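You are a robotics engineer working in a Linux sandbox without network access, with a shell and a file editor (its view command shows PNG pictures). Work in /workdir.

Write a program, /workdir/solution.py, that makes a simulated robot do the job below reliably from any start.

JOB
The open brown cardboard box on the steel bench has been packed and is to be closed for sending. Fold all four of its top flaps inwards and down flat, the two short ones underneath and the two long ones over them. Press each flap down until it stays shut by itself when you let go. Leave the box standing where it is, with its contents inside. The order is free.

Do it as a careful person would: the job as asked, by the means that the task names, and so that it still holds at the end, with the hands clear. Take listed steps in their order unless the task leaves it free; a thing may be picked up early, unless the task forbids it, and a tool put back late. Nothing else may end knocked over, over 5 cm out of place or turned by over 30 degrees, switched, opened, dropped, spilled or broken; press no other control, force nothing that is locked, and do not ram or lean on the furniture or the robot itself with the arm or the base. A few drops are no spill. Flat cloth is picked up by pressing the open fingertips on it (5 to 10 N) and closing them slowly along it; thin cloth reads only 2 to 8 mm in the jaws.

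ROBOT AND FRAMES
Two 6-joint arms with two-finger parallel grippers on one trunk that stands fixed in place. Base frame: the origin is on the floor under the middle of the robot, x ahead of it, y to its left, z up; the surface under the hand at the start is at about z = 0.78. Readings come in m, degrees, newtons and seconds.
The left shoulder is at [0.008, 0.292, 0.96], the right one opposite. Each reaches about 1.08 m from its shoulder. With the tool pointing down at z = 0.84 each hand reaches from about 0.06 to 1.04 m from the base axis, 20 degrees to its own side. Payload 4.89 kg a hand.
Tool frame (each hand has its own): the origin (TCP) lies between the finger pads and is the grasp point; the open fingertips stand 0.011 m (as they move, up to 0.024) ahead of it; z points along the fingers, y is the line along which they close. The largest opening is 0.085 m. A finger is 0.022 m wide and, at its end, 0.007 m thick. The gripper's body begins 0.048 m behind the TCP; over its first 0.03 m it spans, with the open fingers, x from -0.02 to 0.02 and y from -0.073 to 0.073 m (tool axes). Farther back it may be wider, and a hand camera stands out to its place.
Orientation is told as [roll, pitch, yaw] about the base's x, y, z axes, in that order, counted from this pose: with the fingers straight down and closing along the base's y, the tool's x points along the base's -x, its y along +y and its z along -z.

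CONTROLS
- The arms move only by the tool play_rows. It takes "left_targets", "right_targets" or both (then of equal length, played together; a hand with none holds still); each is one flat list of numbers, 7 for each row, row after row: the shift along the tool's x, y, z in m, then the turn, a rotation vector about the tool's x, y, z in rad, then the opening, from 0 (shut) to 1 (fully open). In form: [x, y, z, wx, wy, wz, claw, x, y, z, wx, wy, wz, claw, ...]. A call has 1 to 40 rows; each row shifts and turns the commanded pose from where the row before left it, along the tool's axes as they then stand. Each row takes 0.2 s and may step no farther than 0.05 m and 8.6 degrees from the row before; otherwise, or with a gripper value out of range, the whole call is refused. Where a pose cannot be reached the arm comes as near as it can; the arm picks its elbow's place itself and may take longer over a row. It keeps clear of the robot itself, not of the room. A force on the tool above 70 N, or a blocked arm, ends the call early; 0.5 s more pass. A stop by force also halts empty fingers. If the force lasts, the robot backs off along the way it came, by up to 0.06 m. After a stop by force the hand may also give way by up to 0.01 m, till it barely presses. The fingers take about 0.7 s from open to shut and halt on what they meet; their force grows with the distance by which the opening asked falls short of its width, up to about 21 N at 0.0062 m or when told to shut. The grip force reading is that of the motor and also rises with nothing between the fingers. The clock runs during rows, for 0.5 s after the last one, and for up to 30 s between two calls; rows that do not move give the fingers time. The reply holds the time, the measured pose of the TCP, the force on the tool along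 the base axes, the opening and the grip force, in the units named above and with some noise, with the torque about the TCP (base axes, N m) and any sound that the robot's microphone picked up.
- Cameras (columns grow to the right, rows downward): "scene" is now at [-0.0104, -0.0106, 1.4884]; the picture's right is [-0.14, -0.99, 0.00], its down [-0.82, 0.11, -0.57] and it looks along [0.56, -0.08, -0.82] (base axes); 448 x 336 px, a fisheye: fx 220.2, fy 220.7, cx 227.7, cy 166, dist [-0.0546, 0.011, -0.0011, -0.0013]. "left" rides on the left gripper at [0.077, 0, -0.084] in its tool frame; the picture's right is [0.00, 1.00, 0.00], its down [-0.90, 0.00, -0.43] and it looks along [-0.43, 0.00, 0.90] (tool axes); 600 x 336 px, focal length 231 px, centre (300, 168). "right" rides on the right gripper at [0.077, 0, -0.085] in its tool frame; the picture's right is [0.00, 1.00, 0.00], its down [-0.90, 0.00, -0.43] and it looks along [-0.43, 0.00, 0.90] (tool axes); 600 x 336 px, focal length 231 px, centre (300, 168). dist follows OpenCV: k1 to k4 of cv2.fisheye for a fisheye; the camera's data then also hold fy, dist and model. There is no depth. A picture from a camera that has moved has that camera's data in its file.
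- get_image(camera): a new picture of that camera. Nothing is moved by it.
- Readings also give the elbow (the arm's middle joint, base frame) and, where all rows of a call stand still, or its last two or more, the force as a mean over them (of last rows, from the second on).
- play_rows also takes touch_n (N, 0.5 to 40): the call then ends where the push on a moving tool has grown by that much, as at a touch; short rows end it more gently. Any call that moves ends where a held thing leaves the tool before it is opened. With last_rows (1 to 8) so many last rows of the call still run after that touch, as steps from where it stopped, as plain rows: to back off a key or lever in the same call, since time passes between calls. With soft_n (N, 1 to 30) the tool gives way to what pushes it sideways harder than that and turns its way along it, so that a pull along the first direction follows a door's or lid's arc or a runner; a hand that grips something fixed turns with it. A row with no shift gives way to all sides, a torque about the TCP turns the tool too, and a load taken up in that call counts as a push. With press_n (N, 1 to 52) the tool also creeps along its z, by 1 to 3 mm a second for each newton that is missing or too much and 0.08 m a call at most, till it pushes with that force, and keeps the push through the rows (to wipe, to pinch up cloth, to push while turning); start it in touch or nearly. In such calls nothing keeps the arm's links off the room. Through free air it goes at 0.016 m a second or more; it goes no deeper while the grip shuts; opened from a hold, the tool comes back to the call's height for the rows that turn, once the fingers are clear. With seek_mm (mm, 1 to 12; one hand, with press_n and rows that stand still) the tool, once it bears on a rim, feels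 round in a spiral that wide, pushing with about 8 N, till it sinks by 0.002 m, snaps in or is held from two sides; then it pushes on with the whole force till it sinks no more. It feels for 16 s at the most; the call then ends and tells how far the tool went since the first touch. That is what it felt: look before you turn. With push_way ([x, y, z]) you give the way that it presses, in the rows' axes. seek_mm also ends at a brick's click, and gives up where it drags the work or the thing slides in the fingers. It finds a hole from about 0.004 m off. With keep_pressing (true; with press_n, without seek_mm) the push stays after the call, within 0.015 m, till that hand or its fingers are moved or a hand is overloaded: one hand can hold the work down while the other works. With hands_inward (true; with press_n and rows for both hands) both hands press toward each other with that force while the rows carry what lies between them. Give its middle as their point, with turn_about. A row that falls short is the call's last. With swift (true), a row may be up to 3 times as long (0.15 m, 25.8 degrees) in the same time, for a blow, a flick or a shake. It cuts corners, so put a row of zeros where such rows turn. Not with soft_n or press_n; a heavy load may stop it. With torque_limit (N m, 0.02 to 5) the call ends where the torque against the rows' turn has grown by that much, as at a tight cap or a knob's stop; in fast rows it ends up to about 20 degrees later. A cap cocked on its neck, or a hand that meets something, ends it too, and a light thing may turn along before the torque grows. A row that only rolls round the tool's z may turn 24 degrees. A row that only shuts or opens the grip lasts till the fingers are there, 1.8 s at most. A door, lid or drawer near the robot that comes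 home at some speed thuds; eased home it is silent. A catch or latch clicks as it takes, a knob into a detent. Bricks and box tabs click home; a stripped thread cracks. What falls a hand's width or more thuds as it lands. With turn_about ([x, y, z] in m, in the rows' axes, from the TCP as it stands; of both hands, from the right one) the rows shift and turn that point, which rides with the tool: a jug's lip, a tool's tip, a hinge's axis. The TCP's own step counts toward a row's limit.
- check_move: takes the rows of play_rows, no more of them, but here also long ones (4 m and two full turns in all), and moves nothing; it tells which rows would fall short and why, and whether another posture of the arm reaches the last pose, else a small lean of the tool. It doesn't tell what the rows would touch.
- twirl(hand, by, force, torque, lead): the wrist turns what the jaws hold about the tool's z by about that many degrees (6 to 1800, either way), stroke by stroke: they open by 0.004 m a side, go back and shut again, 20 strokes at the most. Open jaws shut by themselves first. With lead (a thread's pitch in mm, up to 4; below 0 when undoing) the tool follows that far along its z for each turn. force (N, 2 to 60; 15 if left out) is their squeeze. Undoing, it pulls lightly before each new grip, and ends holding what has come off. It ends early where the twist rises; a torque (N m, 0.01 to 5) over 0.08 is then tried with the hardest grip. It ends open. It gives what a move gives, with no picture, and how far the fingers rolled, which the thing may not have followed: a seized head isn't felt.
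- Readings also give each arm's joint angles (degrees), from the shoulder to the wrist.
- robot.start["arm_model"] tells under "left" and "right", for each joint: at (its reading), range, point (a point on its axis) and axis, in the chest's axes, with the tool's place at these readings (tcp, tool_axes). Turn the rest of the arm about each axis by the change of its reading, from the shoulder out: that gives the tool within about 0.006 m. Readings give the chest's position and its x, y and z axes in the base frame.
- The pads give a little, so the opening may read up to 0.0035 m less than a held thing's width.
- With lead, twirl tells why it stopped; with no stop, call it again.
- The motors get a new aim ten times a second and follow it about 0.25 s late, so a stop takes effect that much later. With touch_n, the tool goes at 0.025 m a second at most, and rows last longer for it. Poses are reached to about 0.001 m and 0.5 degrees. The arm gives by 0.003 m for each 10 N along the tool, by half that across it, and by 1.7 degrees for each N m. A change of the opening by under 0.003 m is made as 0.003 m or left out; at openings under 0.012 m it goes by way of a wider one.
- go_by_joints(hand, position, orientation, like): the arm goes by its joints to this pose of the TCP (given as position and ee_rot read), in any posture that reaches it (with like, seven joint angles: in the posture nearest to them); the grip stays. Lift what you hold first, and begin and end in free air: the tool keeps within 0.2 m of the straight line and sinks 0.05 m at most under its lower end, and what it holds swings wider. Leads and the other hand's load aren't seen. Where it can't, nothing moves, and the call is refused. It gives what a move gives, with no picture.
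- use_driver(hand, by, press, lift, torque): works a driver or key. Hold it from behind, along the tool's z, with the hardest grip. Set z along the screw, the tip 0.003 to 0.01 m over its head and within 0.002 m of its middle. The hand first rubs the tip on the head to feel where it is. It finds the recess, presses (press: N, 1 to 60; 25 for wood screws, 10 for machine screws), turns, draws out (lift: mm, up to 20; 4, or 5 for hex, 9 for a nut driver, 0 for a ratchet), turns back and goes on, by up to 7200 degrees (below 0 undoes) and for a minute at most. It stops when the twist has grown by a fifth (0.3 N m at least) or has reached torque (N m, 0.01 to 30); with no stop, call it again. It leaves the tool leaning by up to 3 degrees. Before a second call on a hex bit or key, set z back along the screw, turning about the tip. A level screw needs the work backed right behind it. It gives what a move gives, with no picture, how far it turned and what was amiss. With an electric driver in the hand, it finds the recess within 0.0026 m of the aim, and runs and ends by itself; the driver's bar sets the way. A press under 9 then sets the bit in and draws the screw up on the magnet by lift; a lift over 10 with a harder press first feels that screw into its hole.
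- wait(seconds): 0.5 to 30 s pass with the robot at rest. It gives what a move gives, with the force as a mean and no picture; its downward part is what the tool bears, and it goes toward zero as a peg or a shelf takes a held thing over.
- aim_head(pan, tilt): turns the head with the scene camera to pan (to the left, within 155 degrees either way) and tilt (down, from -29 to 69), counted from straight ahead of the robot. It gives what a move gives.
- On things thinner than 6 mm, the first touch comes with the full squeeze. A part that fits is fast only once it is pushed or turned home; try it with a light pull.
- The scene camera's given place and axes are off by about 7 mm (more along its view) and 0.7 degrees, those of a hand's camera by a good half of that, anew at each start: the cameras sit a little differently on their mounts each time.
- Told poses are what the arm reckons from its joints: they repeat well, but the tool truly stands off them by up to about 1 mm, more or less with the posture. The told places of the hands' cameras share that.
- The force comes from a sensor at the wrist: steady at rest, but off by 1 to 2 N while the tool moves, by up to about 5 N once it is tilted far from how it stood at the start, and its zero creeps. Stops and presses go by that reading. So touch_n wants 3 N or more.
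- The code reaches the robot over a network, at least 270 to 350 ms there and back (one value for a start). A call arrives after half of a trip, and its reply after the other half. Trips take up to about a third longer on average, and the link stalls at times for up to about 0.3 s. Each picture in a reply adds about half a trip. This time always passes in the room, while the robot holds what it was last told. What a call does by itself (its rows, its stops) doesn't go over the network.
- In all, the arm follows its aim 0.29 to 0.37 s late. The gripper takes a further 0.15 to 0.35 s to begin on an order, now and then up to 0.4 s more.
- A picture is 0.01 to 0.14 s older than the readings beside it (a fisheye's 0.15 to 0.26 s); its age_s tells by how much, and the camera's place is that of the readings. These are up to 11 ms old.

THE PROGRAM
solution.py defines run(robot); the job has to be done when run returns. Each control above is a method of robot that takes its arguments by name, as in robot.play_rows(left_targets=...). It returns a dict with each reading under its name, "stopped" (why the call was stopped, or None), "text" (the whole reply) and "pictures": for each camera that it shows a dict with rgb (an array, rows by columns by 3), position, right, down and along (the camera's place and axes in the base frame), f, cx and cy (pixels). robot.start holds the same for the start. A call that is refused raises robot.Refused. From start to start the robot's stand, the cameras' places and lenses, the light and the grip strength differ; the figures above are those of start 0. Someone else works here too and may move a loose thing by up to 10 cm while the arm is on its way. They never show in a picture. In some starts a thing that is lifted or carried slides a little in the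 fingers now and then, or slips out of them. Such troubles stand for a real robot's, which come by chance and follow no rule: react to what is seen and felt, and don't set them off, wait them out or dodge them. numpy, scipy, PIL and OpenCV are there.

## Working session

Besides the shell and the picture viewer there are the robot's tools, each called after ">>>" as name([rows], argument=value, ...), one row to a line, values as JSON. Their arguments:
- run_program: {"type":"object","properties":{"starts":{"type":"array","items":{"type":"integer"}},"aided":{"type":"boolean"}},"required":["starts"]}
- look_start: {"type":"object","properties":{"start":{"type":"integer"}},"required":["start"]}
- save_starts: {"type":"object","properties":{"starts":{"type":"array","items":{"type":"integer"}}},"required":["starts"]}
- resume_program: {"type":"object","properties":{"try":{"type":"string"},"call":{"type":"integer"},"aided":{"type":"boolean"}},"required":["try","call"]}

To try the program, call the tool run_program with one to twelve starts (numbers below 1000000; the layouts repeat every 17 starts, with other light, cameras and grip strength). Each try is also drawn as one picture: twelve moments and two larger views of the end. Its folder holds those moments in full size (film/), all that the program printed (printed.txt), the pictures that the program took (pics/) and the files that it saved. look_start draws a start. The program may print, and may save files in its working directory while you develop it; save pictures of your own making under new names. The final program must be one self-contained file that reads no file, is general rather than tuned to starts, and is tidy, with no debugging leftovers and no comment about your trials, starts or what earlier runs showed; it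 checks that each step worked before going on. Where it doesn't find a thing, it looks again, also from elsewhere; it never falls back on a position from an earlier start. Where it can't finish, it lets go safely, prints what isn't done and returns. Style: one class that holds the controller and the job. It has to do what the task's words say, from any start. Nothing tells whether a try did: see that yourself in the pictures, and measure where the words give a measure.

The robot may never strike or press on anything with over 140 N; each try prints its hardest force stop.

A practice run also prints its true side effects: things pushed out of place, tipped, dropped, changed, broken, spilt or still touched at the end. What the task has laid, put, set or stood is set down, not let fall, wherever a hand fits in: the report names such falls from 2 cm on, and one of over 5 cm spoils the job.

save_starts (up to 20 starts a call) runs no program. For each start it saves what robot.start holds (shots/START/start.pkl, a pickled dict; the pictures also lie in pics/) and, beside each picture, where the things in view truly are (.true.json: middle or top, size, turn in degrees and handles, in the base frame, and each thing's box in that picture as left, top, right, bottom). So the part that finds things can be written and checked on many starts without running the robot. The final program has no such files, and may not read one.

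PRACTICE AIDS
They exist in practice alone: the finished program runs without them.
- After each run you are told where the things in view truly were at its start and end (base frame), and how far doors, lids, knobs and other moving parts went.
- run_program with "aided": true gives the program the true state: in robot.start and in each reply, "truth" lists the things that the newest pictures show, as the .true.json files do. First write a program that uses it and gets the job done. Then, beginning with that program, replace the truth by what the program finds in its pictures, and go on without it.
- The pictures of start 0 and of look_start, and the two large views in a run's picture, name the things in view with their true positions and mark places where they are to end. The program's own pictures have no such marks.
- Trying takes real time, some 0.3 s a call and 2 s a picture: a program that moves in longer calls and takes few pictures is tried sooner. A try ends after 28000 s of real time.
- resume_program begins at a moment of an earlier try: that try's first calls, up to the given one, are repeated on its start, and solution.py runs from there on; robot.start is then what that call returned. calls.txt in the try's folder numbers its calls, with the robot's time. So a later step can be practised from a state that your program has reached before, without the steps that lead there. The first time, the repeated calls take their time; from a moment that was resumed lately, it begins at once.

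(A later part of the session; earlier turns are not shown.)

>>> run_program(starts=[0,1,3,4,5,6,7,8,9,10,11,12], aided=true)

```text
start 0: the program ran to its end; ended at 100 s after 65 calls; force stops 0; side effects: none; picture: runs/006_start0/film.png
truly, at the start (base frame, m): cardboard box left flap middle [0.279, 0.049, 1.099], turned to 7.1 degrees (shut -90.0, open 60.0); cardboard box right flap middle [0.668, 0.051, 1.107], turned to 5.5 degrees (shut -90.0, open 60.0); cardboard box back flap middle [0.474, 0.194, 1.108], turned to 5.3 degrees (shut -90.0, open 60.0); cardboard box front flap middle [0.475, -0.093, 1.108], turned to 5.0 degrees (shut -90.0, open 60.0)
truly, at the end (base frame, m): cardboard box left flap middle [0.358, 0.05, 1.033], turned to -90.0 degrees (shut -90.0, open 60.0); cardboard box back flap middle [0.476, 0.119, 1.04], turned to -90.0 degrees (shut -90.0, open 60.0); cardboard box front flap middle [0.476, -0.019, 1.04], turned to -90.0 degrees (shut -90.0, open 60.0)
truly, parts that move: cardboard box left flap turns from -90 (shut) to 60 (open) degrees: 7.1 at the start, -90 to 7.1 on the way, -90 at the end; cardboard box right flap turns from -90 (shut) to 60 (open) degrees: 5.5 at the start, -90 to 5.5 on the way, -90 at the end; cardboard box back flap turns from -90 (shut) to 60 (open) degrees: 5.3 at the start, -90 to 5.4 on the way, -90 at the end; cardboard box front flap turns from -90 (shut) to 60 (open) degrees: 5 at the start, -90 to 5.1 on the way, -90 at the end
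open t 5.1 {'left ': 7.1, 'right': 5.5, 'back ': 5.3, 'front': 5.0} [0.476 0.05  1.04 ] [-1.0, 0.0, -0.02]
right flap above t 10.3 {'left ': 7.1, 'right': 5.5, 'back ': 5.3, 'front': 5.0} [0.476 0.05  1.04 ] [-1.0, 0.0, -0.02]
right flap beside t 13.8 {'left ': 7.1, 'right': 5.5, 'back ': 5.3, 'front': 5.0} [0.476 0.05  1.04 ] [-1.0, 0.0, -0.02]
[0.5685, 0.0508, 1.0882] [0.7, 0.3, 1.0] []
touch [0.5648, 0.051, 1.0623] piv [0.663 0.051 1.039] [0.9, 0.3, 2.3] ['heard: thud'] True
rest [0.5648, 0.0511, 1.0624] [0.3, 0.3, 1.8] [] False
right flap done t 29.7 {'left ': 7.1, 'right': -90.0, 'back ': 5.4, 'front': 5.1} [0.476 0.05  1.04 ] [-1.0, 0.0, -0.02]
left flap above t 34.8 {'left ': 7.1, 'right': -90.0, 'back ': 5.4, 'front': 5.1} [0.476 0.05  1.04 ] [-1.0, 0.0, -0.02]
left flap beside t 38.2 {'left ': 7.1, 'right': -90.0, 'back ': 5.4, 'front': 5.1} [0.476 0.05  1.04 ] [-1.0, 0.0, -0.02]
[0.3868, 0.0487, 1.0725] [-0.4, 0.2, 0.2] []
touch [0.388, 0.0488, 1.0589] piv [0.289 0.049 1.031] [-0.4, 0.0, 1.1] [] True
rest [0.388, 0.0488, 1.059] [0.0, 0.2, 0.6] [] False
left flap done t 53.2 {'left ': -90.0, 'right': -90.0, 'back ': 5.4, 'front': 5.1} [0.476 0.05  1.04 ] [-1.0, 0.0, -0.02]
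back flap above t 57.0 {'left ': -90.0, 'right': -90.0, 'back ': 5.4, 'front': 5.1} [0.476 0.05  1.04 ] [-1.0, 0.0, -0.02]
back flap beside t 60.5 {'left ': -90.0, 'right': -90.0, 'back ': 5.4, 'front': 5.1} [0.476 0.05  1.04 ] [-1.0, 0.0, -0.02]
[0.4756, 0.0924, 1.09] [0.2, 0.3, 0.6] []
touch [0.4758, 0.0884, 1.0653] piv [0.475 0.187 1.04 ] [0.4, 0.3, 1.2] [] True
rest [0.4758, 0.0884, 1.0654] [0.6, 0.1, 0.7] [] False
back flap done t 75.8 {'left ': -90.0, 'right': -90.0, 'back ': -90.0, 'front': 5.1} [0.476 0.05  1.04 ] [-1.0, 0.0, -0.02]
front flap above t 79.6 {'left ': -90.0, 'right': -90.0, 'back ': -90.0, 'front': 5.1} [0.476 0.05  1.04 ] [-1.0, 0.0, -0.02]
front flap beside t 83.1 {'left ': -90.0, 'right': -90.0, 'back ': -90.0, 'front': 5.1} [0.476 0.05  1.04 ] [-1.0, 0.0, -0.02]
[0.4754, 0.0068, 1.0867] [0.1, 0.2, 0.4] []
touch [0.4758, 0.0105, 1.0656] piv [ 0.476 -0.087  1.04 ] [-0.1, 0.2, 0.8] [] True
rest [0.4758, 0.0105, 1.0656] [-0.1, 0.1, 0.6] [] False
front flap done t 98.1 {'left ': -90.0, 'right': -90.0, 'back ': -90.0, 'front': -90.0} [0.476 0.05  1.04 ] [-1.0, 0.0, -0.02]

start 1: the program ran to its end; ended at 107 s after 65 calls; force stops 0; side effects: none; picture: runs/006_start1/film.png
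truly, at the start (base frame, m): cardboard box left flap middle [0.229, -0.001, 1.099], turned to 7.1 degrees (shut -90.0, open 60.0); cardboard box right flap middle [0.618, 0.001, 1.107], turned to 5.5 degrees (shut -90.0, open 60.0); cardboard box back flap middle [0.424, 0.143, 1.108], turned to 5.3 degrees (shut -90.0, open 60.0); cardboard box front flap middle [0.425, -0.143, 1.108], turned to 5.0 degrees (shut -90.0, open 60.0); cardboard box middle [0.428, 0.0, 0.921], turned 0.0 degrees
truly, at the end (base frame, m): cardboard box left flap middle [0.307, 0.0, 1.033], turned to -90.0 degrees (shut -90.0, open 60.0); cardboard box back flap middle [0.426, 0.069, 1.04], turned to -90.0 degrees (shut -90.0, open 60.0); cardboard box front flap middle [0.426, -0.069, 1.04], turned to -90.0 degrees (shut -90.0, open 60.0)
truly, parts that move: cardboard box left flap turns from -90 (shut) to 60 (open) degrees: 7.1 at the start, -90 to 7.1 on the way, -90 at the end; cardboard box right flap turns from -90 (shut) to 60 (open) degrees: 5.5 at the start, -90 to 5.5 on the way, -90 at the end; cardboard box back flap turns from -90 (shut) to 60 (open) degrees: 5.3 at the start, -90 to 5.4 on the way, -90 at the end; cardboard box front flap turns from -90 (shut) to 60 (open) degrees: 5 at the start, -90 to 5.1 on the way, -90 at the end
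open t 5.3 {'left ': 7.1, 'right': 5.5, 'back ': 5.3, 'front': 5.0} [0.426 0.    1.04 ] [-1.0, 0.0, -0.02]
right flap above t 10.9 {'left ': 7.1, 'right': 5.5, 'back ': 5.3, 'front': 5.0} [0.426 0.    1.04 ] [-1.0, 0.0, -0.02]
right flap beside t 14.9 {'left ': 7.1, 'right': 5.5, 'back ': 5.3, 'front': 5.0} [0.426 0.    1.04 ] [-1.0, 0.0, -0.02]
[0.5187, 0.001, 1.0882] [0.7, 0.6, -0.5] []
touch [0.515, 0.0013, 1.0631] piv [6.130e-01 1.000e-03 1.039e+00] [-0.3, 0.3, 0.5] ['heard: thud'] True
rest [0.515, 0.0014, 1.0631] [0.1, 0.3, 0.5] [] False
right flap done t 31.4 {'left ': 7.1, 'right': -90.0, 'back ': 5.4, 'front': 5.1} [0.426 0.    1.04 ] [-1.0, 0.0, -0.02]
left flap above t 37.0 {'left ': 7.1, 'right': -90.0, 'back ': 5.4, 'front': 5.1} [0.426 0.    1.04 ] [-1.0, 0.0, -0.02]
left flap beside t 41.1 {'left ': 7.1, 'right': -90.0, 'back ': 5.4, 'front': 5.1} [0.426 0.    1.04 ] [-1.0, 0.0, -0.02]
[0.3349, -0.0015, 1.0731] [0.4, -0.8, 0.7] []
touch [0.3359, -0.0015, 1.0597] piv [ 2.390e-01 -1.000e-03  1.031e+00] [0.1, -0.2, 1.2] ['heard: thud'] True
rest [0.3358, -0.0015, 1.0597] [0.3, -0.2, 0.8] [] False
left flap done t 56.6 {'left ': -90.0, 'right': -90.0, 'back ': 5.4, 'front': 5.1} [0.426 0.    1.04 ] [-1.0, 0.0, -0.02]
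back flap above t 60.9 {'left ': -90.0, 'right': -90.0, 'back ': 5.4, 'front': 5.1} [0.426 0.    1.04 ] [-1.0, 0.0, -0.02]
back flap beside t 65.0 {'left ': -90.0, 'right': -90.0, 'back ': 5.4, 'front': 5.1} [0.426 0.    1.04 ] [-1.0, 0.0, -0.02]
[0.424, 0.0415, 1.0909] [-0.6, 0.8, -0.3] []
touch [0.4247, 0.0372, 1.0657] piv [0.425 0.137 1.04 ] [-0.4, 0.1, 0.4] ['heard: thud'] True
rest [0.4247, 0.0372, 1.0657] [-0.2, 0.0, 0.1] [] False
back flap done t 80.9 {'left ': -90.0, 'right': -90.0, 'back ': -90.0, 'front': 5.1} [0.426 0.    1.04 ] [-1.0, 0.0, -0.02]
front flap above t 85.2 {'left ': -90.0, 'right': -90.0, 'back ': -90.0, 'front': 5.1} [0.426 0.    1.04 ] [-1.0, 0.0, -0.02]
front flap beside t 89.2 {'left ': -90.0, 'right': -90.0, 'back ': -90.0, 'front': 5.1} [0.426 0.    1.04 ] [-1.0, 0.0, -0.02]
[0.4276, -0.0408, 1.0897] [0.5, -0.7, 0.2] []
touch [0.4281, -0.0362, 1.0661] piv [ 0.426 -0.137  1.04 ] [0.1, -0.9, 1.2] ['heard: thud'] True
rest [0.4281, -0.0362, 1.0661] [-0.2, -0.8, 0.7] [] False
front flap done t 105.4 {'left ': -90.0, 'right': -90.0, 'back ': -90.0, 'front': -90.0} [0.426 0.    1.04 ] [-1.0, 0.0, -0.02]

start 3: the program ran to its end; ended at 100 s after 65 calls; force stops 0; side effects: none; picture: runs/006_start3/film.png
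truly, at the start (base frame, m): cardboard box left flap middle [0.279, 0.049, 1.099], turned to 7.1 degrees (shut -90.0, open 60.0); cardboard box right flap middle [0.668, 0.051, 1.107], turned to 5.5 degrees (shut -90.0, open 60.0); cardboard box back flap middle [0.474, 0.194, 1.108], turned to 5.3 degrees (shut -90.0, open 60.0); cardboard box front flap middle [0.475, -0.093, 1.108], turned to 5.0 degrees (shut -90.0, open 60.0)
truly, at the end (base frame, m): cardboard box left flap middle [0.358, 0.05, 1.033], turned to -90.0 degrees (shut -90.0, open 60.0); cardboard box back flap middle [0.476, 0.119, 1.04], turned to -90.0 degrees (shut -90.0, open 60.0); cardboard box front flap middle [0.476, -0.019, 1.04], turned to -90.0 degrees (shut -90.0, open 60.0)
truly, parts that move: cardboard box left flap turns from -90 (shut) to 60 (open) degrees: 7.1 at the start, -90 to 7.1 on the way, -90 at the end; cardboard box right flap turns from -90 (shut) to 60 (open) degrees: 5.5 at the start, -90 to 5.5 on the way, -90 at the end; cardboard box back flap turns from -90 (shut) to 60 (open) degrees: 5.3 at the start, -90 to 5.4 on the way, -90 at the end; cardboard box front flap turns from -90 (shut) to 60 (open) degrees: 5 at the start, -90 to 5.1 on the way, -90 at the end
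open t 5.1 {'left ': 7.1, 'right': 5.5, 'back ': 5.3, 'front': 5.0} [0.476 0.05  1.04 ] [-1.0, 0.0, -0.02]
right flap above t 10.2 {'left ': 7.1, 'right': 5.5, 'back ': 5.3, 'front': 5.0} [0.476 0.05  1.04 ] [-1.0, 0.0, -0.02]
right flap beside t 13.7 {'left ': 7.1, 'right': 5.5, 'back ': 5.3, 'front': 5.0} [0.476 0.05  1.04 ] [-1.0, 0.0, -0.02]
[0.5689, 0.0509, 1.0884] [0.4, 0.0, 0.4] []
touch [0.5658, 0.051, 1.0627] piv [0.663 0.051 1.039] [0.3, -0.2, 1.5] ['heard: thud'] True
rest [0.5659, 0.0511, 1.0627] [-0.1, 0.1, 1.0] [] False
right flap done t 29.6 {'left ': 7.1, 'right': -90.0, 'back ': 5.4, 'front': 5.1} [0.476 0.05  1.04 ] [-1.0, 0.0, -0.02]
left flap above t 34.8 {'left ': 7.1, 'right': -90.0, 'back ': 5.4, 'front': 5.1} [0.476 0.05  1.04 ] [-1.0, 0.0, -0.02]
left flap beside t 38.3 {'left ': 7.1, 'right': -90.0, 'back ': 5.4, 'front': 5.1} [0.476 0.05  1.04 ] [-1.0, 0.0, -0.02]
[0.3846, 0.0494, 1.0726] [-0.2, 0.3, 0.9] []
touch [0.3863, 0.0495, 1.0588] piv [0.289 0.049 1.031] [-0.4, -0.2, 1.4] ['heard: thud'] True
rest [0.3863, 0.0495, 1.0589] [0.1, -0.1, 0.8] [] False
left flap done t 53.3 {'left ': -90.0, 'right': -90.0, 'back ': 5.4, 'front': 5.1} [0.476 0.05  1.04 ] [-1.0, 0.0, -0.02]
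back flap above t 57.3 {'left ': -90.0, 'right': -90.0, 'back ': 5.4, 'front': 5.1} [0.476 0.05  1.04 ] [-1.0, 0.0, -0.02]
back flap beside t 60.8 {'left ': -90.0, 'right': -90.0, 'back ': 5.4, 'front': 5.1} [0.476 0.05  1.04 ] [-1.0, 0.0, -0.02]
[0.4744, 0.0922, 1.0901] [-0.4, 0.6, 0.6] []
touch [0.4746, 0.0889, 1.0653] piv [0.475 0.187 1.04 ] [-0.3, 0.8, 1.1] [] True
rest [0.4746, 0.0889, 1.0654] [-0.3, 0.5, 0.9] [] False
back flap done t 76.1 {'left ': -90.0, 'right': -90.0, 'back ': -90.0, 'front': 5.1} [0.476 0.05  1.04 ] [-1.0, 0.0, -0.02]
front flap above t 80.0 {'left ': -90.0, 'right': -90.0, 'back ': -90.0, 'front': 5.1} [0.476 0.05  1.04 ] [-1.0, 0.0, -0.02]
front flap beside t 83.5 {'left ': -90.0, 'right': -90.0, 'back ': -90.0, 'front': 5.1} [0.476 0.05  1.04 ] [-1.0, 0.0, -0.02]
[0.475, 0.006, 1.0869] [0.1, -0.1, 0.8] []
touch [0.4753, 0.0098, 1.0652] piv [ 0.476 -0.087  1.04 ] [-0.1, -0.2, 1.4] [] True
rest [0.4753, 0.0098, 1.0652] [-0.4, -0.1, 1.2] [] False
front flap done t 98.9 {'left ': -90.0, 'right': -90.0, 'back ': -90.0, 'front': -90.0} [0.476 0.05  1.04 ] [-1.0, 0.0, -0.02]

start 4: the program ran to its end; ended at 103 s after 65 calls; force stops 0; side effects: none; picture: runs/006_start4/film.png
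truly, at the start (base frame, m): cardboard box left flap middle [0.229, -0.001, 1.099], turned to 7.1 degrees (shut -90.0, open 60.0); cardboard box right flap middle [0.618, 0.001, 1.107], turned to 5.5 degrees (shut -90.0, open 60.0); cardboard box back flap middle [0.424, 0.143, 1.108], turned to 5.3 degrees (shut -90.0, open 60.0); cardboard box front flap middle [0.425, -0.143, 1.108], turned to 5.0 degrees (shut -90.0, open 60.0); cardboard box middle [0.428, 0.0, 0.921], turned 0.0 degrees
truly, at the end (base frame, m): cardboard box left flap middle [0.308, 0.0, 1.033], turned to -90.0 degrees (shut -90.0, open 60.0); cardboard box back flap middle [0.426, 0.069, 1.04], turned to -90.0 degrees (shut -90.0, open 60.0); cardboard box front flap middle [0.426, -0.069, 1.04], turned to -90.0 degrees (shut -90.0, open 60.0)
truly, parts that move: cardboard box left flap turns from -90 (shut) to 60 (open) degrees: 7.1 at the start, -90 to 7.1 on the way, -90 at the end; cardboard box right flap turns from -90 (shut) to 60 (open) degrees: 5.5 at the start, -90 to 5.5 on the way, -90 at the end; cardboard box back flap turns from -90 (shut) to 60 (open) degrees: 5.3 at the start, -90 to 5.4 on the way, -90 at the end; cardboard box front flap turns from -90 (shut) to 60 (open) degrees: 5 at the start, -90 to 5.1 on the way, -90 at the end
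open t 5.2 {'left ': 7.1, 'right': 5.5, 'back ': 5.3, 'front': 5.0} [0.426 0.    1.04 ] [-1.0, 0.0, -0.02]
right flap above t 10.5 {'left ': 7.1, 'right': 5.5, 'back ': 5.3, 'front': 5.0} [0.426 0.    1.04 ] [-1.0, 0.0, -0.02]
right flap beside t 14.2 {'left ': 7.1, 'right': 5.5, 'back ': 5.3, 'front': 5.0} [0.426 0.    1.04 ] [-1.0, 0.0, -0.02]
[0.5188, 0.0013, 1.0877] [-0.5, -0.2, -0.1] []
touch [0.5151, 0.0015, 1.0628] piv [6.130e-01 1.000e-03 1.039e+00] [-0.2, -1.0, 1.0] [] True
rest [0.5151, 0.0015, 1.0629] [-0.3, -1.0, 0.6] [] False
right flap done t 30.4 {'left ': 7.1, 'right': -90.0, 'back ': 5.4, 'front': 5.1} [0.426 0.    1.04 ] [-1.0, 0.0, -0.02]
left flap above t 35.6 {'left ': 7.1, 'right': -90.0, 'back ': 5.4, 'front': 5.1} [0.426 0.    1.04 ] [-1.0, 0.0, -0.02]
left flap beside t 39.3 {'left ': 7.1, 'right': -90.0, 'back ': 5.4, 'front': 5.1} [0.426 0.    1.04 ] [-1.0, 0.0, -0.02]
[0.3358, 0.0005, 1.0738] [-0.5, 0.2, 0.2] []
touch [0.3376, 0.0006, 1.0588] piv [ 2.390e-01 -1.000e-03  1.031e+00] [-0.1, 0.2, 1.1] ['heard: thud'] True
rest [0.3376, 0.0006, 1.0589] [0.2, 0.2, 0.4] [] False
left flap done t 54.6 {'left ': -90.0, 'right': -90.0, 'back ': 5.4, 'front': 5.1} [0.426 0.    1.04 ] [-1.0, 0.0, -0.02]
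back flap above t 58.7 {'left ': -90.0, 'right': -90.0, 'back ': 5.4, 'front': 5.1} [0.426 0.    1.04 ] [-1.0, 0.0, -0.02]
back flap beside t 62.4 {'left ': -90.0, 'right': -90.0, 'back ': 5.4, 'front': 5.1} [0.426 0.    1.04 ] [-1.0, 0.0, -0.02]
[0.4257, 0.0417, 1.0897] [0.0, 0.1, -0.1] []
touch [0.4267, 0.0381, 1.0655] piv [0.425 0.137 1.04 ] [0.1, -0.2, 1.3] ['heard: thud'] True
rest [0.4266, 0.0381, 1.0656] [0.0, -0.2, 0.8] [] False
back flap done t 77.9 {'left ': -90.0, 'right': -90.0, 'back ': -90.0, 'front': 5.1} [0.426 0.    1.04 ] [-1.0, 0.0, -0.02]
front flap above t 81.9 {'left ': -90.0, 'right': -90.0, 'back ': -90.0, 'front': 5.1} [0.426 0.    1.04 ] [-1.0, 0.0, -0.02]
front flap beside t 85.7 {'left ': -90.0, 'right': -90.0, 'back ': -90.0, 'front': 5.1} [0.426 0.    1.04 ] [-1.0, 0.0, -0.02]
[0.4257, -0.0418, 1.0885] [-0.3, -0.3, -0.2] []
touch [0.426, -0.0379, 1.0653] piv [ 0.426 -0.137  1.04 ] [-0.9, -0.7, 1.2] [] True
rest [0.426, -0.0379, 1.0653] [-0.8, -0.5, 0.7] [] False
front flap done t 101.2 {'left ': -90.0, 'right': -90.0, 'back ': -90.0, 'front': -90.0} [0.426 0.    1.04 ] [-1.0, 0.0, -0.02]

start 5: the program ran to its end; ended at 103 s after 65 calls; force stops 0; side effects: none; picture: runs/006_start5/film.png
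truly, at the start (base frame, m): cardboard box left flap middle [0.279, -0.001, 1.099], turned to 7.1 degrees (shut -90.0, open 60.0); cardboard box right flap middle [0.668, 0.001, 1.107], turned to 5.5 degrees (shut -90.0, open 60.0); cardboard box back flap middle [0.474, 0.143, 1.108], turned to 5.3 degrees (shut -90.0, open 60.0); cardboard box front flap middle [0.475, -0.143, 1.108], turned to 5.0 degrees (shut -90.0, open 60.0); cardboard box middle [0.478, 0.0, 0.921], turned 0.0 degrees
truly, at the end (base frame, m): cardboard box left flap middle [0.358, 0.0, 1.033], turned to -90.0 degrees (shut -90.0, open 60.0); cardboard box back flap middle [0.476, 0.069, 1.04], turned to -90.0 degrees (shut -90.0, open 60.0); cardboard box front flap middle [0.476, -0.069, 1.04], turned to -90.0 degrees (shut -90.0, open 60.0)
truly, parts that move: cardboard box left flap turns from -90 (shut) to 60 (open) degrees: 7.1 at the start, -90 to 7.1 on the way, -90 at the end; cardboard box right flap turns from -90 (shut) to 60 (open) degrees: 5.5 at the start, -90 to 5.5 on the way, -90 at the end; cardboard box back flap turns from -90 (shut) to 60 (open) degrees: 5.3 at the start, -90 to 5.4 on the way, -90 at the end; cardboard box front flap turns from -90 (shut) to 60 (open) degrees: 5 at the start, -90 to 5.1 on the way, -90 at the end
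open t 5.2 {'left ': 7.1, 'right': 5.5, 'back ': 5.3, 'front': 5.0} [0.476 0.    1.04 ] [-1.0, 0.0, -0.02]
right flap above t 10.4 {'left ': 7.1, 'right': 5.5, 'back ': 5.3, 'front': 5.0} [0.476 0.    1.04 ] [-1.0, 0.0, -0.02]
right flap beside t 14.1 {'left ': 7.1, 'right': 5.5, 'back ': 5.3, 'front': 5.0} [0.476 0.    1.04 ] [-1.0, 0.0, -0.02]
[0.5689, 0.0012, 1.0883] [0.1, -0.1, 0.0] []
touch [0.5655, 0.0011, 1.0617] piv [6.630e-01 1.000e-03 1.039e+00] [0.1, 0.4, 1.4] ['heard: thud'] True
rest [0.5655, 0.0012, 1.0618] [0.1, 0.3, 1.0] [] False
right flap done t 30.5 {'left ': 7.1, 'right': -90.0, 'back ': 5.4, 'front': 5.1} [0.476 0.    1.04 ] [-1.0, 0.0, -0.02]
left flap above t 35.8 {'left ': 7.1, 'right': -90.0, 'back ': 5.4, 'front': 5.1} [0.476 0.    1.04 ] [-1.0, 0.0, -0.02]
left flap beside t 39.5 {'left ': 7.1, 'right': -90.0, 'back ': 5.4, 'front': 5.1} [0.476 0.    1.04 ] [-1.0, 0.0, -0.02]
[0.3861, -0.0006, 1.0724] [-0.6, -0.1, -0.3] []
touch [0.3877, -0.0005, 1.0591] piv [ 2.890e-01 -1.000e-03  1.031e+00] [-0.7, -0.1, 1.2] [] True
rest [0.3877, -0.0005, 1.0592] [-0.2, -0.2, 0.8] [] False
left flap done t 54.8 {'left ': -90.0, 'right': -90.0, 'back ': 5.4, 'front': 5.1} [0.476 0.    1.04 ] [-1.0, 0.0, -0.02]
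back flap above t 58.9 {'left ': -90.0, 'right': -90.0, 'back ': 5.4, 'front': 5.1} [0.476 0.    1.04 ] [-1.0, 0.0, -0.02]
back flap beside t 62.5 {'left ': -90.0, 'right': -90.0, 'back ': 5.4, 'front': 5.1} [0.476 0.    1.04 ] [-1.0, 0.0, -0.02]
[0.4756, 0.0419, 1.0898] [-0.1, 0.0, 0.3] []
touch [0.4758, 0.0382, 1.0645] piv [0.475 0.137 1.04 ] [-0.1, -0.2, 1.4] ['heard: thud'] True
rest [0.4758, 0.0383, 1.0645] [-0.4, 0.2, 0.8] [] False
back flap done t 78.2 {'left ': -90.0, 'right': -90.0, 'back ': -90.0, 'front': 5.1} [0.476 0.    1.04 ] [-1.0, 0.0, -0.02]
front flap above t 82.3 {'left ': -90.0, 'right': -90.0, 'back ': -90.0, 'front': 5.1} [0.476 0.    1.04 ] [-1.0, 0.0, -0.02]
front flap beside t 86.0 {'left ': -90.0, 'right': -90.0, 'back ': -90.0, 'front': 5.1} [0.476 0.    1.04 ] [-1.0, 0.0, -0.02]
[0.4758, -0.041, 1.0885] [0.1, -0.2, 0.3] []
touch [0.4757, -0.0375, 1.0655] piv [ 0.476 -0.137  1.04 ] [-0.3, -0.6, 1.2] ['heard: thud'] True
rest [0.4757, -0.0375, 1.0656] [-0.6, 0.1, 0.5] [] False
front flap done t 101.6 {'left ': -90.0, 'right': -90.0, 'back ': -90.0, 'front': -90.0} [0.476 0.    1.04 ] [-1.0, 0.0, -0.02]

start 6: the program ran to its end; ended at 104 s after 65 calls; force stops 0; side effects: none; picture: runs/006_start6/film.png
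truly, at the start (base frame, m): cardboard box left flap middle [0.279, 0.049, 1.099], turned to 7.1 degrees (shut -90.0, open 60.0); cardboard box right flap middle [0.668, 0.051, 1.107], turned to 5.5 degrees (shut -90.0, open 60.0); cardboard box back flap middle [0.474, 0.193, 1.108], turned to 5.3 degrees (shut -90.0, open 60.0); cardboard box front flap middle [0.475, -0.093, 1.108], turned to 5.0 degrees (shut -90.0, open 60.0)
truly, at the end (base frame, m): cardboard box left flap middle [0.358, 0.05, 1.033], turned to -90.0 degrees (shut -90.0, open 60.0); cardboard box back flap middle [0.476, 0.119, 1.04], turned to -90.0 degrees (shut -90.0, open 60.0); cardboard box front flap middle [0.476, -0.019, 1.04], turned to -90.0 degrees (shut -90.0, open 60.0)
truly, parts that move: cardboard box left flap turns from -90 (shut) to 60 (open) degrees: 7.1 at the start, -90 to 7.1 on the way, -90 at the end; cardboard box right flap turns from -90 (shut) to 60 (open) degrees: 5.5 at the start, -90 to 5.5 on the way, -90 at the end; cardboard box back flap turns from -90 (shut) to 60 (open) degrees: 5.3 at the start, -90 to 5.4 on the way, -90 at the end; cardboard box front flap turns from -90 (shut) to 60 (open) degrees: 5 at the start, -90 to 5.1 on the way, -90 at the end
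open t 5.2 {'left ': 7.1, 'right': 5.5, 'back ': 5.3, 'front': 5.0} [0.476 0.05  1.04 ] [-1.0, 0.0, -0.02]
right flap above t 10.6 {'left ': 7.1, 'right': 5.5, 'back ': 5.3, 'front': 5.0} [0.476 0.05  1.04 ] [-1.0, 0.0, -0.02]
right flap beside t 14.3 {'left ': 7.1, 'right': 5.5, 'back ': 5.3, 'front': 5.0} [0.476 0.05  1.04 ] [-1.0, 0.0, -0.02]
[0.5689, 0.0513, 1.0885] [0.1, 0.4, -0.4] []
touch [0.5648, 0.0512, 1.0632] piv [0.663 0.051 1.039] [0.3, 0.0, 0.9] ['heard: thud'] True
rest [0.5648, 0.0512, 1.0632] [-0.2, 0.2, 0.5] [] False
right flap done t 30.7 {'left ': 7.1, 'right': -90.0, 'back ': 5.4, 'front': 5.1} [0.476 0.05  1.04 ] [-1.0, 0.0, -0.02]
left flap above t 36.0 {'left ': 7.1, 'right': -90.0, 'back ': 5.4, 'front': 5.1} [0.476 0.05  1.04 ] [-1.0, 0.0, -0.02]
left flap beside t 39.8 {'left ': 7.1, 'right': -90.0, 'back ': 5.4, 'front': 5.1} [0.476 0.05  1.04 ] [-1.0, 0.0, -0.02]
[0.3872, 0.0492, 1.0721] [0.2, 0.2, 0.1] []
touch [0.389, 0.0492, 1.059] piv [0.289 0.049 1.031] [0.1, 0.4, 0.7] ['heard: thud'] True
rest [0.389, 0.0492, 1.059] [0.4, 0.4, 0.3] [] False
left flap done t 55.1 {'left ': -90.0, 'right': -90.0, 'back ': 5.4, 'front': 5.1} [0.476 0.05  1.04 ] [-1.0, 0.0, -0.02]
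back flap above t 59.2 {'left ': -90.0, 'right': -90.0, 'back ': 5.4, 'front': 5.1} [0.476 0.05  1.04 ] [-1.0, 0.0, -0.02]
back flap beside t 63.0 {'left ': -90.0, 'right': -90.0, 'back ': 5.4, 'front': 5.1} [0.476 0.05  1.04 ] [-1.0, 0.0, -0.02]
[0.4754, 0.093, 1.0895] [-0.7, 0.8, -0.1] []
touch [0.4757, 0.0895, 1.066] piv [0.475 0.187 1.04 ] [-0.6, 0.1, 1.1] [] True
rest [0.4757, 0.0895, 1.0661] [-0.4, -0.3, 0.6] [] False
back flap done t 78.5 {'left ': -90.0, 'right': -90.0, 'back ': -90.0, 'front': 5.1} [0.476 0.05  1.04 ] [-1.0, 0.0, -0.02]
front flap above t 82.7 {'left ': -90.0, 'right': -90.0, 'back ': -90.0, 'front': 5.1} [0.476 0.05  1.04 ] [-1.0, 0.0, -0.02]
front flap beside t 86.4 {'left ': -90.0, 'right': -90.0, 'back ': -90.0, 'front': 5.1} [0.476 0.05  1.04 ] [-1.0, 0.0, -0.02]
[0.4744, 0.0073, 1.088] [0.1, 0.3, -0.3] []
touch [0.4746, 0.0105, 1.0652] piv [ 0.476 -0.087  1.04 ] [0.0, -0.1, 1.0] ['heard: thud'] True
rest [0.4746, 0.0105, 1.0652] [0.0, 0.3, 0.3] [] False
front flap done t 102.1 {'left ': -90.0, 'right': -90.0, 'back ': -90.0, 'front': -90.0} [0.476 0.05  1.04 ] [-1.0, 0.0, -0.02]

start 7: the program ran to its end; ended at 99 s after 65 calls; force stops 0; side effects: none; picture: runs/006_start7/film.png
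truly, at the start (base frame, m): cardboard box left flap middle [0.229, -0.001, 1.099], turned to 7.1 degrees (shut -90.0, open 60.0); cardboard box right flap middle [0.618, 0.001, 1.107], turned to 5.5 degrees (shut -90.0, open 60.0); cardboard box back flap middle [0.424, 0.144, 1.108], turned to 5.3 degrees (shut -90.0, open 60.0); cardboard box front flap middle [0.425, -0.143, 1.108], turned to 5.0 degrees (shut -90.0, open 60.0)
truly, at the end (base frame, m): cardboard box left flap middle [0.307, 0.0, 1.033], turned to -90.0 degrees (shut -90.0, open 60.0); cardboard box back flap middle [0.426, 0.069, 1.04], turned to -90.0 degrees (shut -90.0, open 60.0); cardboard box front flap middle [0.426, -0.069, 1.04], turned to -90.0 degrees (shut -90.0, open 60.0)
truly, parts that move: cardboard box left flap turns from -90 (shut) to 60 (open) degrees: 7.1 at the start, -90 to 7.1 on the way, -90 at the end; cardboard box right flap turns from -90 (shut) to 60 (open) degrees: 5.5 at the start, -90 to 5.5 on the way, -90 at the end; cardboard box back flap turns from -90 (shut) to 60 (open) degrees: 5.3 at the start, -90 to 5.4 on the way, -90 at the end; cardboard box front flap turns from -90 (shut) to 60 (open) degrees: 5 at the start, -90 to 5.1 on the way, -90 at the end
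open t 5.0 {'left ': 7.1, 'right': 5.5, 'back ': 5.3, 'front': 5.0} [0.426 0.    1.04 ] [-1.0, 0.0, -0.02]
right flap above t 10.0 {'left ': 7.1, 'right': 5.5, 'back ': 5.3, 'front': 5.0} [0.426 0.    1.04 ] [-1.0, 0.0, -0.02]
right flap beside t 13.5 {'left ': 7.1, 'right': 5.5, 'back ': 5.3, 'front': 5.0} [0.426 0.    1.04 ] [-1.0, 0.0, -0.02]
[0.5186, 0.001, 1.0875] [0.5, 0.3, 0.4] []
touch [0.5152, 0.001, 1.0628] piv [6.130e-01 1.000e-03 1.039e+00] [-0.6, -0.2, 1.6] [] True
rest [0.5152, 0.001, 1.0628] [-0.4, -0.2, 1.4] [] False
right flap done t 29.4 {'left ': 7.1, 'right': -90.0, 'back ': 5.4, 'front': 5.1} [0.426 0.    1.04 ] [-1.0, 0.0, -0.02]
left flap above t 34.5 {'left ': 7.1, 'right': -90.0, 'back ': 5.4, 'front': 5.1} [0.426 0.    1.04 ] [-1.0, 0.0, -0.02]
left flap beside t 37.9 {'left ': 7.1, 'right': -90.0, 'back ': 5.4, 'front': 5.1} [0.426 0.    1.04 ] [-1.0, 0.0, -0.02]
[0.3363, -0.0009, 1.0721] [-0.1, -0.1, 0.6] []
touch [0.3372, -0.0008, 1.0589] piv [ 2.390e-01 -1.000e-03  1.031e+00] [0.0, 0.1, 1.5] [] True
rest [0.3372, -0.0007, 1.059] [0.1, 0.0, 1.1] [] False
left flap done t 52.8 {'left ': -90.0, 'right': -90.0, 'back ': 5.4, 'front': 5.1} [0.426 0.    1.04 ] [-1.0, 0.0, -0.02]
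back flap above t 56.6 {'left ': -90.0, 'right': -90.0, 'back ': 5.4, 'front': 5.1} [0.426 0.    1.04 ] [-1.0, 0.0, -0.02]
back flap beside t 60.1 {'left ': -90.0, 'right': -90.0, 'back ': 5.4, 'front': 5.1} [0.426 0.    1.04 ] [-1.0, 0.0, -0.02]
[0.424, 0.0415, 1.0904] [0.4, 0.2, 0.3] []
touch [0.4247, 0.0372, 1.0655] piv [0.425 0.137 1.04 ] [-0.4, -0.1, 1.2] [] True
rest [0.4246, 0.0372, 1.0655] [0.0, -0.1, 0.8] [] False
back flap done t 75.4 {'left ': -90.0, 'right': -90.0, 'back ': -90.0, 'front': 5.1} [0.426 0.    1.04 ] [-1.0, 0.0, -0.02]
front flap above t 79.2 {'left ': -90.0, 'right': -90.0, 'back ': -90.0, 'front': 5.1} [0.426 0.    1.04 ] [-1.0, 0.0, -0.02]
front flap beside t 82.7 {'left ': -90.0, 'right': -90.0, 'back ': -90.0, 'front': 5.1} [0.426 0.    1.04 ] [-1.0, 0.0, -0.02]
[0.4266, -0.0422, 1.0887] [0.1, -0.6, 0.1] []
touch [0.4271, -0.0381, 1.0654] piv [ 0.426 -0.137  1.04 ] [-0.4, -0.4, 1.5] [] True
rest [0.4271, -0.0381, 1.0655] [-0.2, -0.4, 1.3] [] False
front flap done t 97.9 {'left ': -90.0, 'right': -90.0, 'back ': -90.0, 'front': -90.0} [0.426 0.    1.04 ] [-1.0, 0.0, -0.02]

start 8: the program ran to its end; ended at 99 s after 65 calls; force stops 0; side effects: none; picture: runs/006_start8/film.png
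truly, at the start (base frame, m): cardboard box left flap middle [0.279, -0.001, 1.099], turned to 7.1 degrees (shut -90.0, open 60.0); cardboard box right flap middle [0.668, 0.001, 1.107], turned to 5.5 degrees (shut -90.0, open 60.0); cardboard box back flap middle [0.474, 0.143, 1.108], turned to 5.3 degrees (shut -90.0, open 60.0); cardboard box front flap middle [0.475, -0.143, 1.108], turned to 5.0 degrees (shut -90.0, open 60.0); cardboard box middle [0.478, 0.0, 0.921], turned 0.0 degrees
truly, at the end (base frame, m): cardboard box left flap middle [0.357, 0.0, 1.033], turned to -90.0 degrees (shut -90.0, open 60.0); cardboard box back flap middle [0.476, 0.069, 1.04], turned to -90.0 degrees (shut -90.0, open 60.0); cardboard box front flap middle [0.476, -0.069, 1.04], turned to -90.0 degrees (shut -90.0, open 60.0)
truly, parts that move: cardboard box left flap turns from -90 (shut) to 60 (open) degrees: 7.1 at the start, -90 to 7.1 on the way, -90 at the end; cardboard box right flap turns from -90 (shut) to 60 (open) degrees: 5.5 at the start, -90 to 5.5 on the way, -90 at the end; cardboard box back flap turns from -90 (shut) to 60 (open) degrees: 5.3 at the start, -90 to 5.4 on the way, -90 at the end; cardboard box front flap turns from -90 (shut) to 60 (open) degrees: 5 at the start, -90 to 5.1 on the way, -90 at the end
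open t 5.1 {'left ': 7.1, 'right': 5.5, 'back ': 5.3, 'front': 5.0} [0.476 0.    1.04 ] [-1.0, 0.0, -0.02]
right flap above t 10.1 {'left ': 7.1, 'right': 5.5, 'back ': 5.3, 'front': 5.0} [0.476 0.    1.04 ] [-1.0, 0.0, -0.02]
right flap beside t 13.6 {'left ': 7.1, 'right': 5.5, 'back ': 5.3, 'front': 5.0} [0.476 0.    1.04 ] [-1.0, 0.0, -0.02]
[0.5688, 0.0015, 1.0884] [0.6, 0.2, 0.7] []
touch [0.5652, 0.0015, 1.0624] piv [6.630e-01 1.000e-03 1.039e+00] [0.1, -0.1, 1.4] ['heard: thud'] True
rest [0.5652, 0.0015, 1.0624] [0.2, -0.2, 0.7] [] False
right flap done t 29.4 {'left ': 7.1, 'right': -90.0, 'back ': 5.4, 'front': 5.1} [0.476 0.    1.04 ] [-1.0, 0.0, -0.02]
left flap above t 34.5 {'left ': 7.1, 'right': -90.0, 'back ': 5.4, 'front': 5.1} [0.476 0.    1.04 ] [-1.0, 0.0, -0.02]
left flap beside t 37.9 {'left ': 7.1, 'right': -90.0, 'back ': 5.4, 'front': 5.1} [0.476 0.    1.04 ] [-1.0, 0.0, -0.02]
[0.3876, -0.0002, 1.0732] [-0.1, 0.3, -0.2] []
touch [0.3895, 0.0, 1.0591] piv [ 2.890e-01 -1.000e-03  1.031e+00] [0.1, 0.5, 0.2] ['heard: thud'] True
rest [0.3895, 0.0, 1.0591] [0.7, 0.2, 0.4] [] False
left flap done t 52.7 {'left ': -90.0, 'right': -90.0, 'back ': 5.4, 'front': 5.1} [0.476 0.    1.04 ] [-1.0, 0.0, -0.02]
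back flap above t 56.5 {'left ': -90.0, 'right': -90.0, 'back ': 5.4, 'front': 5.1} [0.476 0.    1.04 ] [-1.0, 0.0, -0.02]
back flap beside t 59.9 {'left ': -90.0, 'right': -90.0, 'back ': 5.4, 'front': 5.1} [0.476 0.    1.04 ] [-1.0, 0.0, -0.02]
[0.4758, 0.0414, 1.0896] [-0.2, 0.5, 0.2] []
touch [0.4758, 0.038, 1.0655] piv [0.475 0.137 1.04 ] [0.1, 0.1, 1.4] [] True
rest [0.4758, 0.038, 1.0655] [0.0, 0.2, 1.1] [] False
back flap done t 75.0 {'left ': -90.0, 'right': -90.0, 'back ': -90.0, 'front': 5.1} [0.476 0.    1.04 ] [-1.0, 0.0, -0.02]
front flap above t 78.8 {'left ': -90.0, 'right': -90.0, 'back ': -90.0, 'front': 5.1} [0.476 0.    1.04 ] [-1.0, 0.0, -0.02]
front flap beside t 82.2 {'left ': -90.0, 'right': -90.0, 'back ': -90.0, 'front': 5.1} [0.476 0.    1.04 ] [-1.0, 0.0, -0.02]
[0.4762, -0.0426, 1.0882] [0.4, 0.0, -0.5] []
touch [0.4765, -0.0387, 1.0658] piv [ 0.476 -0.137  1.04 ] [0.1, 0.2, 0.9] ['heard: thud'] True
rest [0.4765, -0.0387, 1.0658] [0.1, 0.2, 0.7] [] False
front flap done t 97.3 {'left ': -90.0, 'right': -90.0, 'back ': -90.0, 'front': -90.0} [0.476 0.    1.04 ] [-1.0, 0.0, -0.02]

start 9: the program ran to its end; ended at 103 s after 65 calls; force stops 0; side effects: none; picture: runs/006_start9/film.png
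truly, at the start (base frame, m): cardboard box left flap middle [0.279, 0.049, 1.099], turned to 7.1 degrees (shut -90.0, open 60.0); cardboard box right flap middle [0.668, 0.051, 1.107], turned to 5.5 degrees (shut -90.0, open 60.0); cardboard box back flap middle [0.474, 0.193, 1.108], turned to 5.3 degrees (shut -90.0, open 60.0); cardboard box front flap middle [0.475, -0.093, 1.108], turned to 5.0 degrees (shut -90.0, open 60.0)
truly, at the end (base frame, m): cardboard box left flap middle [0.357, 0.05, 1.033], turned to -90.0 degrees (shut -90.0, open 60.0); cardboard box back flap middle [0.476, 0.119, 1.04], turned to -90.0 degrees (shut -90.0, open 60.0); cardboard box front flap middle [0.476, -0.019, 1.04], turned to -90.0 degrees (shut -90.0, open 60.0)
truly, parts that move: cardboard box left flap turns from -90 (shut) to 60 (open) degrees: 7.1 at the start, -90 to 7.1 on the way, -90 at the end; cardboard box right flap turns from -90 (shut) to 60 (open) degrees: 5.5 at the start, -90 to 5.5 on the way, -90 at the end; cardboard box back flap turns from -90 (shut) to 60 (open) degrees: 5.3 at the start, -90 to 5.4 on the way, -90 at the end; cardboard box front flap turns from -90 (shut) to 60 (open) degrees: 5 at the start, -90 to 5.1 on the way, -90 at the end
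open t 5.4 {'left ': 7.1, 'right': 5.5, 'back ': 5.3, 'front': 5.0} [0.476 0.05  1.04 ] [-1.0, 0.0, -0.02]
right flap above t 10.7 {'left ': 7.1, 'right': 5.5, 'back ': 5.3, 'front': 5.0} [0.476 0.05  1.04 ] [-1.0, 0.0, -0.02]
right flap beside t 14.4 {'left ': 7.1, 'right': 5.5, 'back ': 5.3, 'front': 5.0} [0.476 0.05  1.04 ] [-1.0, 0.0, -0.02]
[0.5683, 0.0515, 1.0877] [0.1, 0.3, -0.4] []
touch [0.5642, 0.0508, 1.0625] piv [0.663 0.051 1.039] [-0.5, 0.6, 1.0] ['heard: thud'] True
rest [0.5642, 0.0508, 1.0625] [-0.6, 0.5, 0.5] [] False
right flap done t 30.4 {'left ': 7.1, 'right': -90.0, 'back ': 5.4, 'front': 5.1} [0.476 0.05  1.04 ] [-1.0, 0.0, -0.02]
left flap above t 35.6 {'left ': 7.1, 'right': -90.0, 'back ': 5.4, 'front': 5.1} [0.476 0.05  1.04 ] [-1.0, 0.0, -0.02]
left flap beside t 39.3 {'left ': 7.1, 'right': -90.0, 'back ': 5.4, 'front': 5.1} [0.476 0.05  1.04 ] [-1.0, 0.0, -0.02]
[0.3861, 0.0498, 1.0738] [-0.1, -0.7, 0.7] []
touch [0.388, 0.0499, 1.0594] piv [0.289 0.049 1.031] [-0.3, -0.7, 1.5] ['heard: thud'] True
rest [0.388, 0.0499, 1.0595] [-0.1, -0.6, 1.2] [] False
left flap done t 54.6 {'left ': -90.0, 'right': -90.0, 'back ': 5.4, 'front': 5.1} [0.476 0.05  1.04 ] [-1.0, 0.0, -0.02]
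back flap above t 58.6 {'left ': -90.0, 'right': -90.0, 'back ': 5.4, 'front': 5.1} [0.476 0.05  1.04 ] [-1.0, 0.0, -0.02]
back flap beside t 62.3 {'left ': -90.0, 'right': -90.0, 'back ': 5.4, 'front': 5.1} [0.476 0.05  1.04 ] [-1.0, 0.0, -0.02]
[0.4751, 0.0933, 1.0894] [0.1, 0.1, -0.1] []
touch [0.4753, 0.0893, 1.0656] piv [0.475 0.187 1.04 ] [0.4, 0.2, 1.0] ['heard: thud'] True
rest [0.4753, 0.0893, 1.0656] [0.2, 0.2, 0.4] [] False
back flap done t 78.0 {'left ': -90.0, 'right': -90.0, 'back ': -90.0, 'front': 5.1} [0.476 0.05  1.04 ] [-1.0, 0.0, -0.02]
front flap above t 81.9 {'left ': -90.0, 'right': -90.0, 'back ': -90.0, 'front': 5.1} [0.476 0.05  1.04 ] [-1.0, 0.0, -0.02]
front flap beside t 85.6 {'left ': -90.0, 'right': -90.0, 'back ': -90.0, 'front': 5.1} [0.476 0.05  1.04 ] [-1.0, 0.0, -0.02]
[0.475, 0.0075, 1.0892] [0.7, -1.6, 0.2] []
touch [0.4755, 0.0119, 1.0656] piv [ 0.476 -0.087  1.04 ] [0.2, -0.5, 1.7] [] True
rest [0.4755, 0.0118, 1.0657] [0.2, -0.4, 1.3] [] False
front flap done t 101.3 {'left ': -90.0, 'right': -90.0, 'back ': -90.0, 'front': -90.0} [0.476 0.05  1.04 ] [-1.0, 0.0, -0.02]

start 10: the program ran to its end; ended at 102 s after 65 calls; force stops 0; side effects: none; picture: runs/006_start10/film.png
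truly, at the start (base frame, m): cardboard box left flap middle [0.229, -0.001, 1.099], turned to 7.1 degrees (shut -90.0, open 60.0); cardboard box right flap middle [0.618, 0.001, 1.107], turned to 5.5 degrees (shut -90.0, open 60.0); cardboard box back flap middle [0.424, 0.143, 1.108], turned to 5.3 degrees (shut -90.0, open 60.0); cardboard box front flap middle [0.425, -0.143, 1.108], turned to 5.0 degrees (shut -90.0, open 60.0); cardboard box middle [0.428, 0.0, 0.921], turned 0.0 degrees
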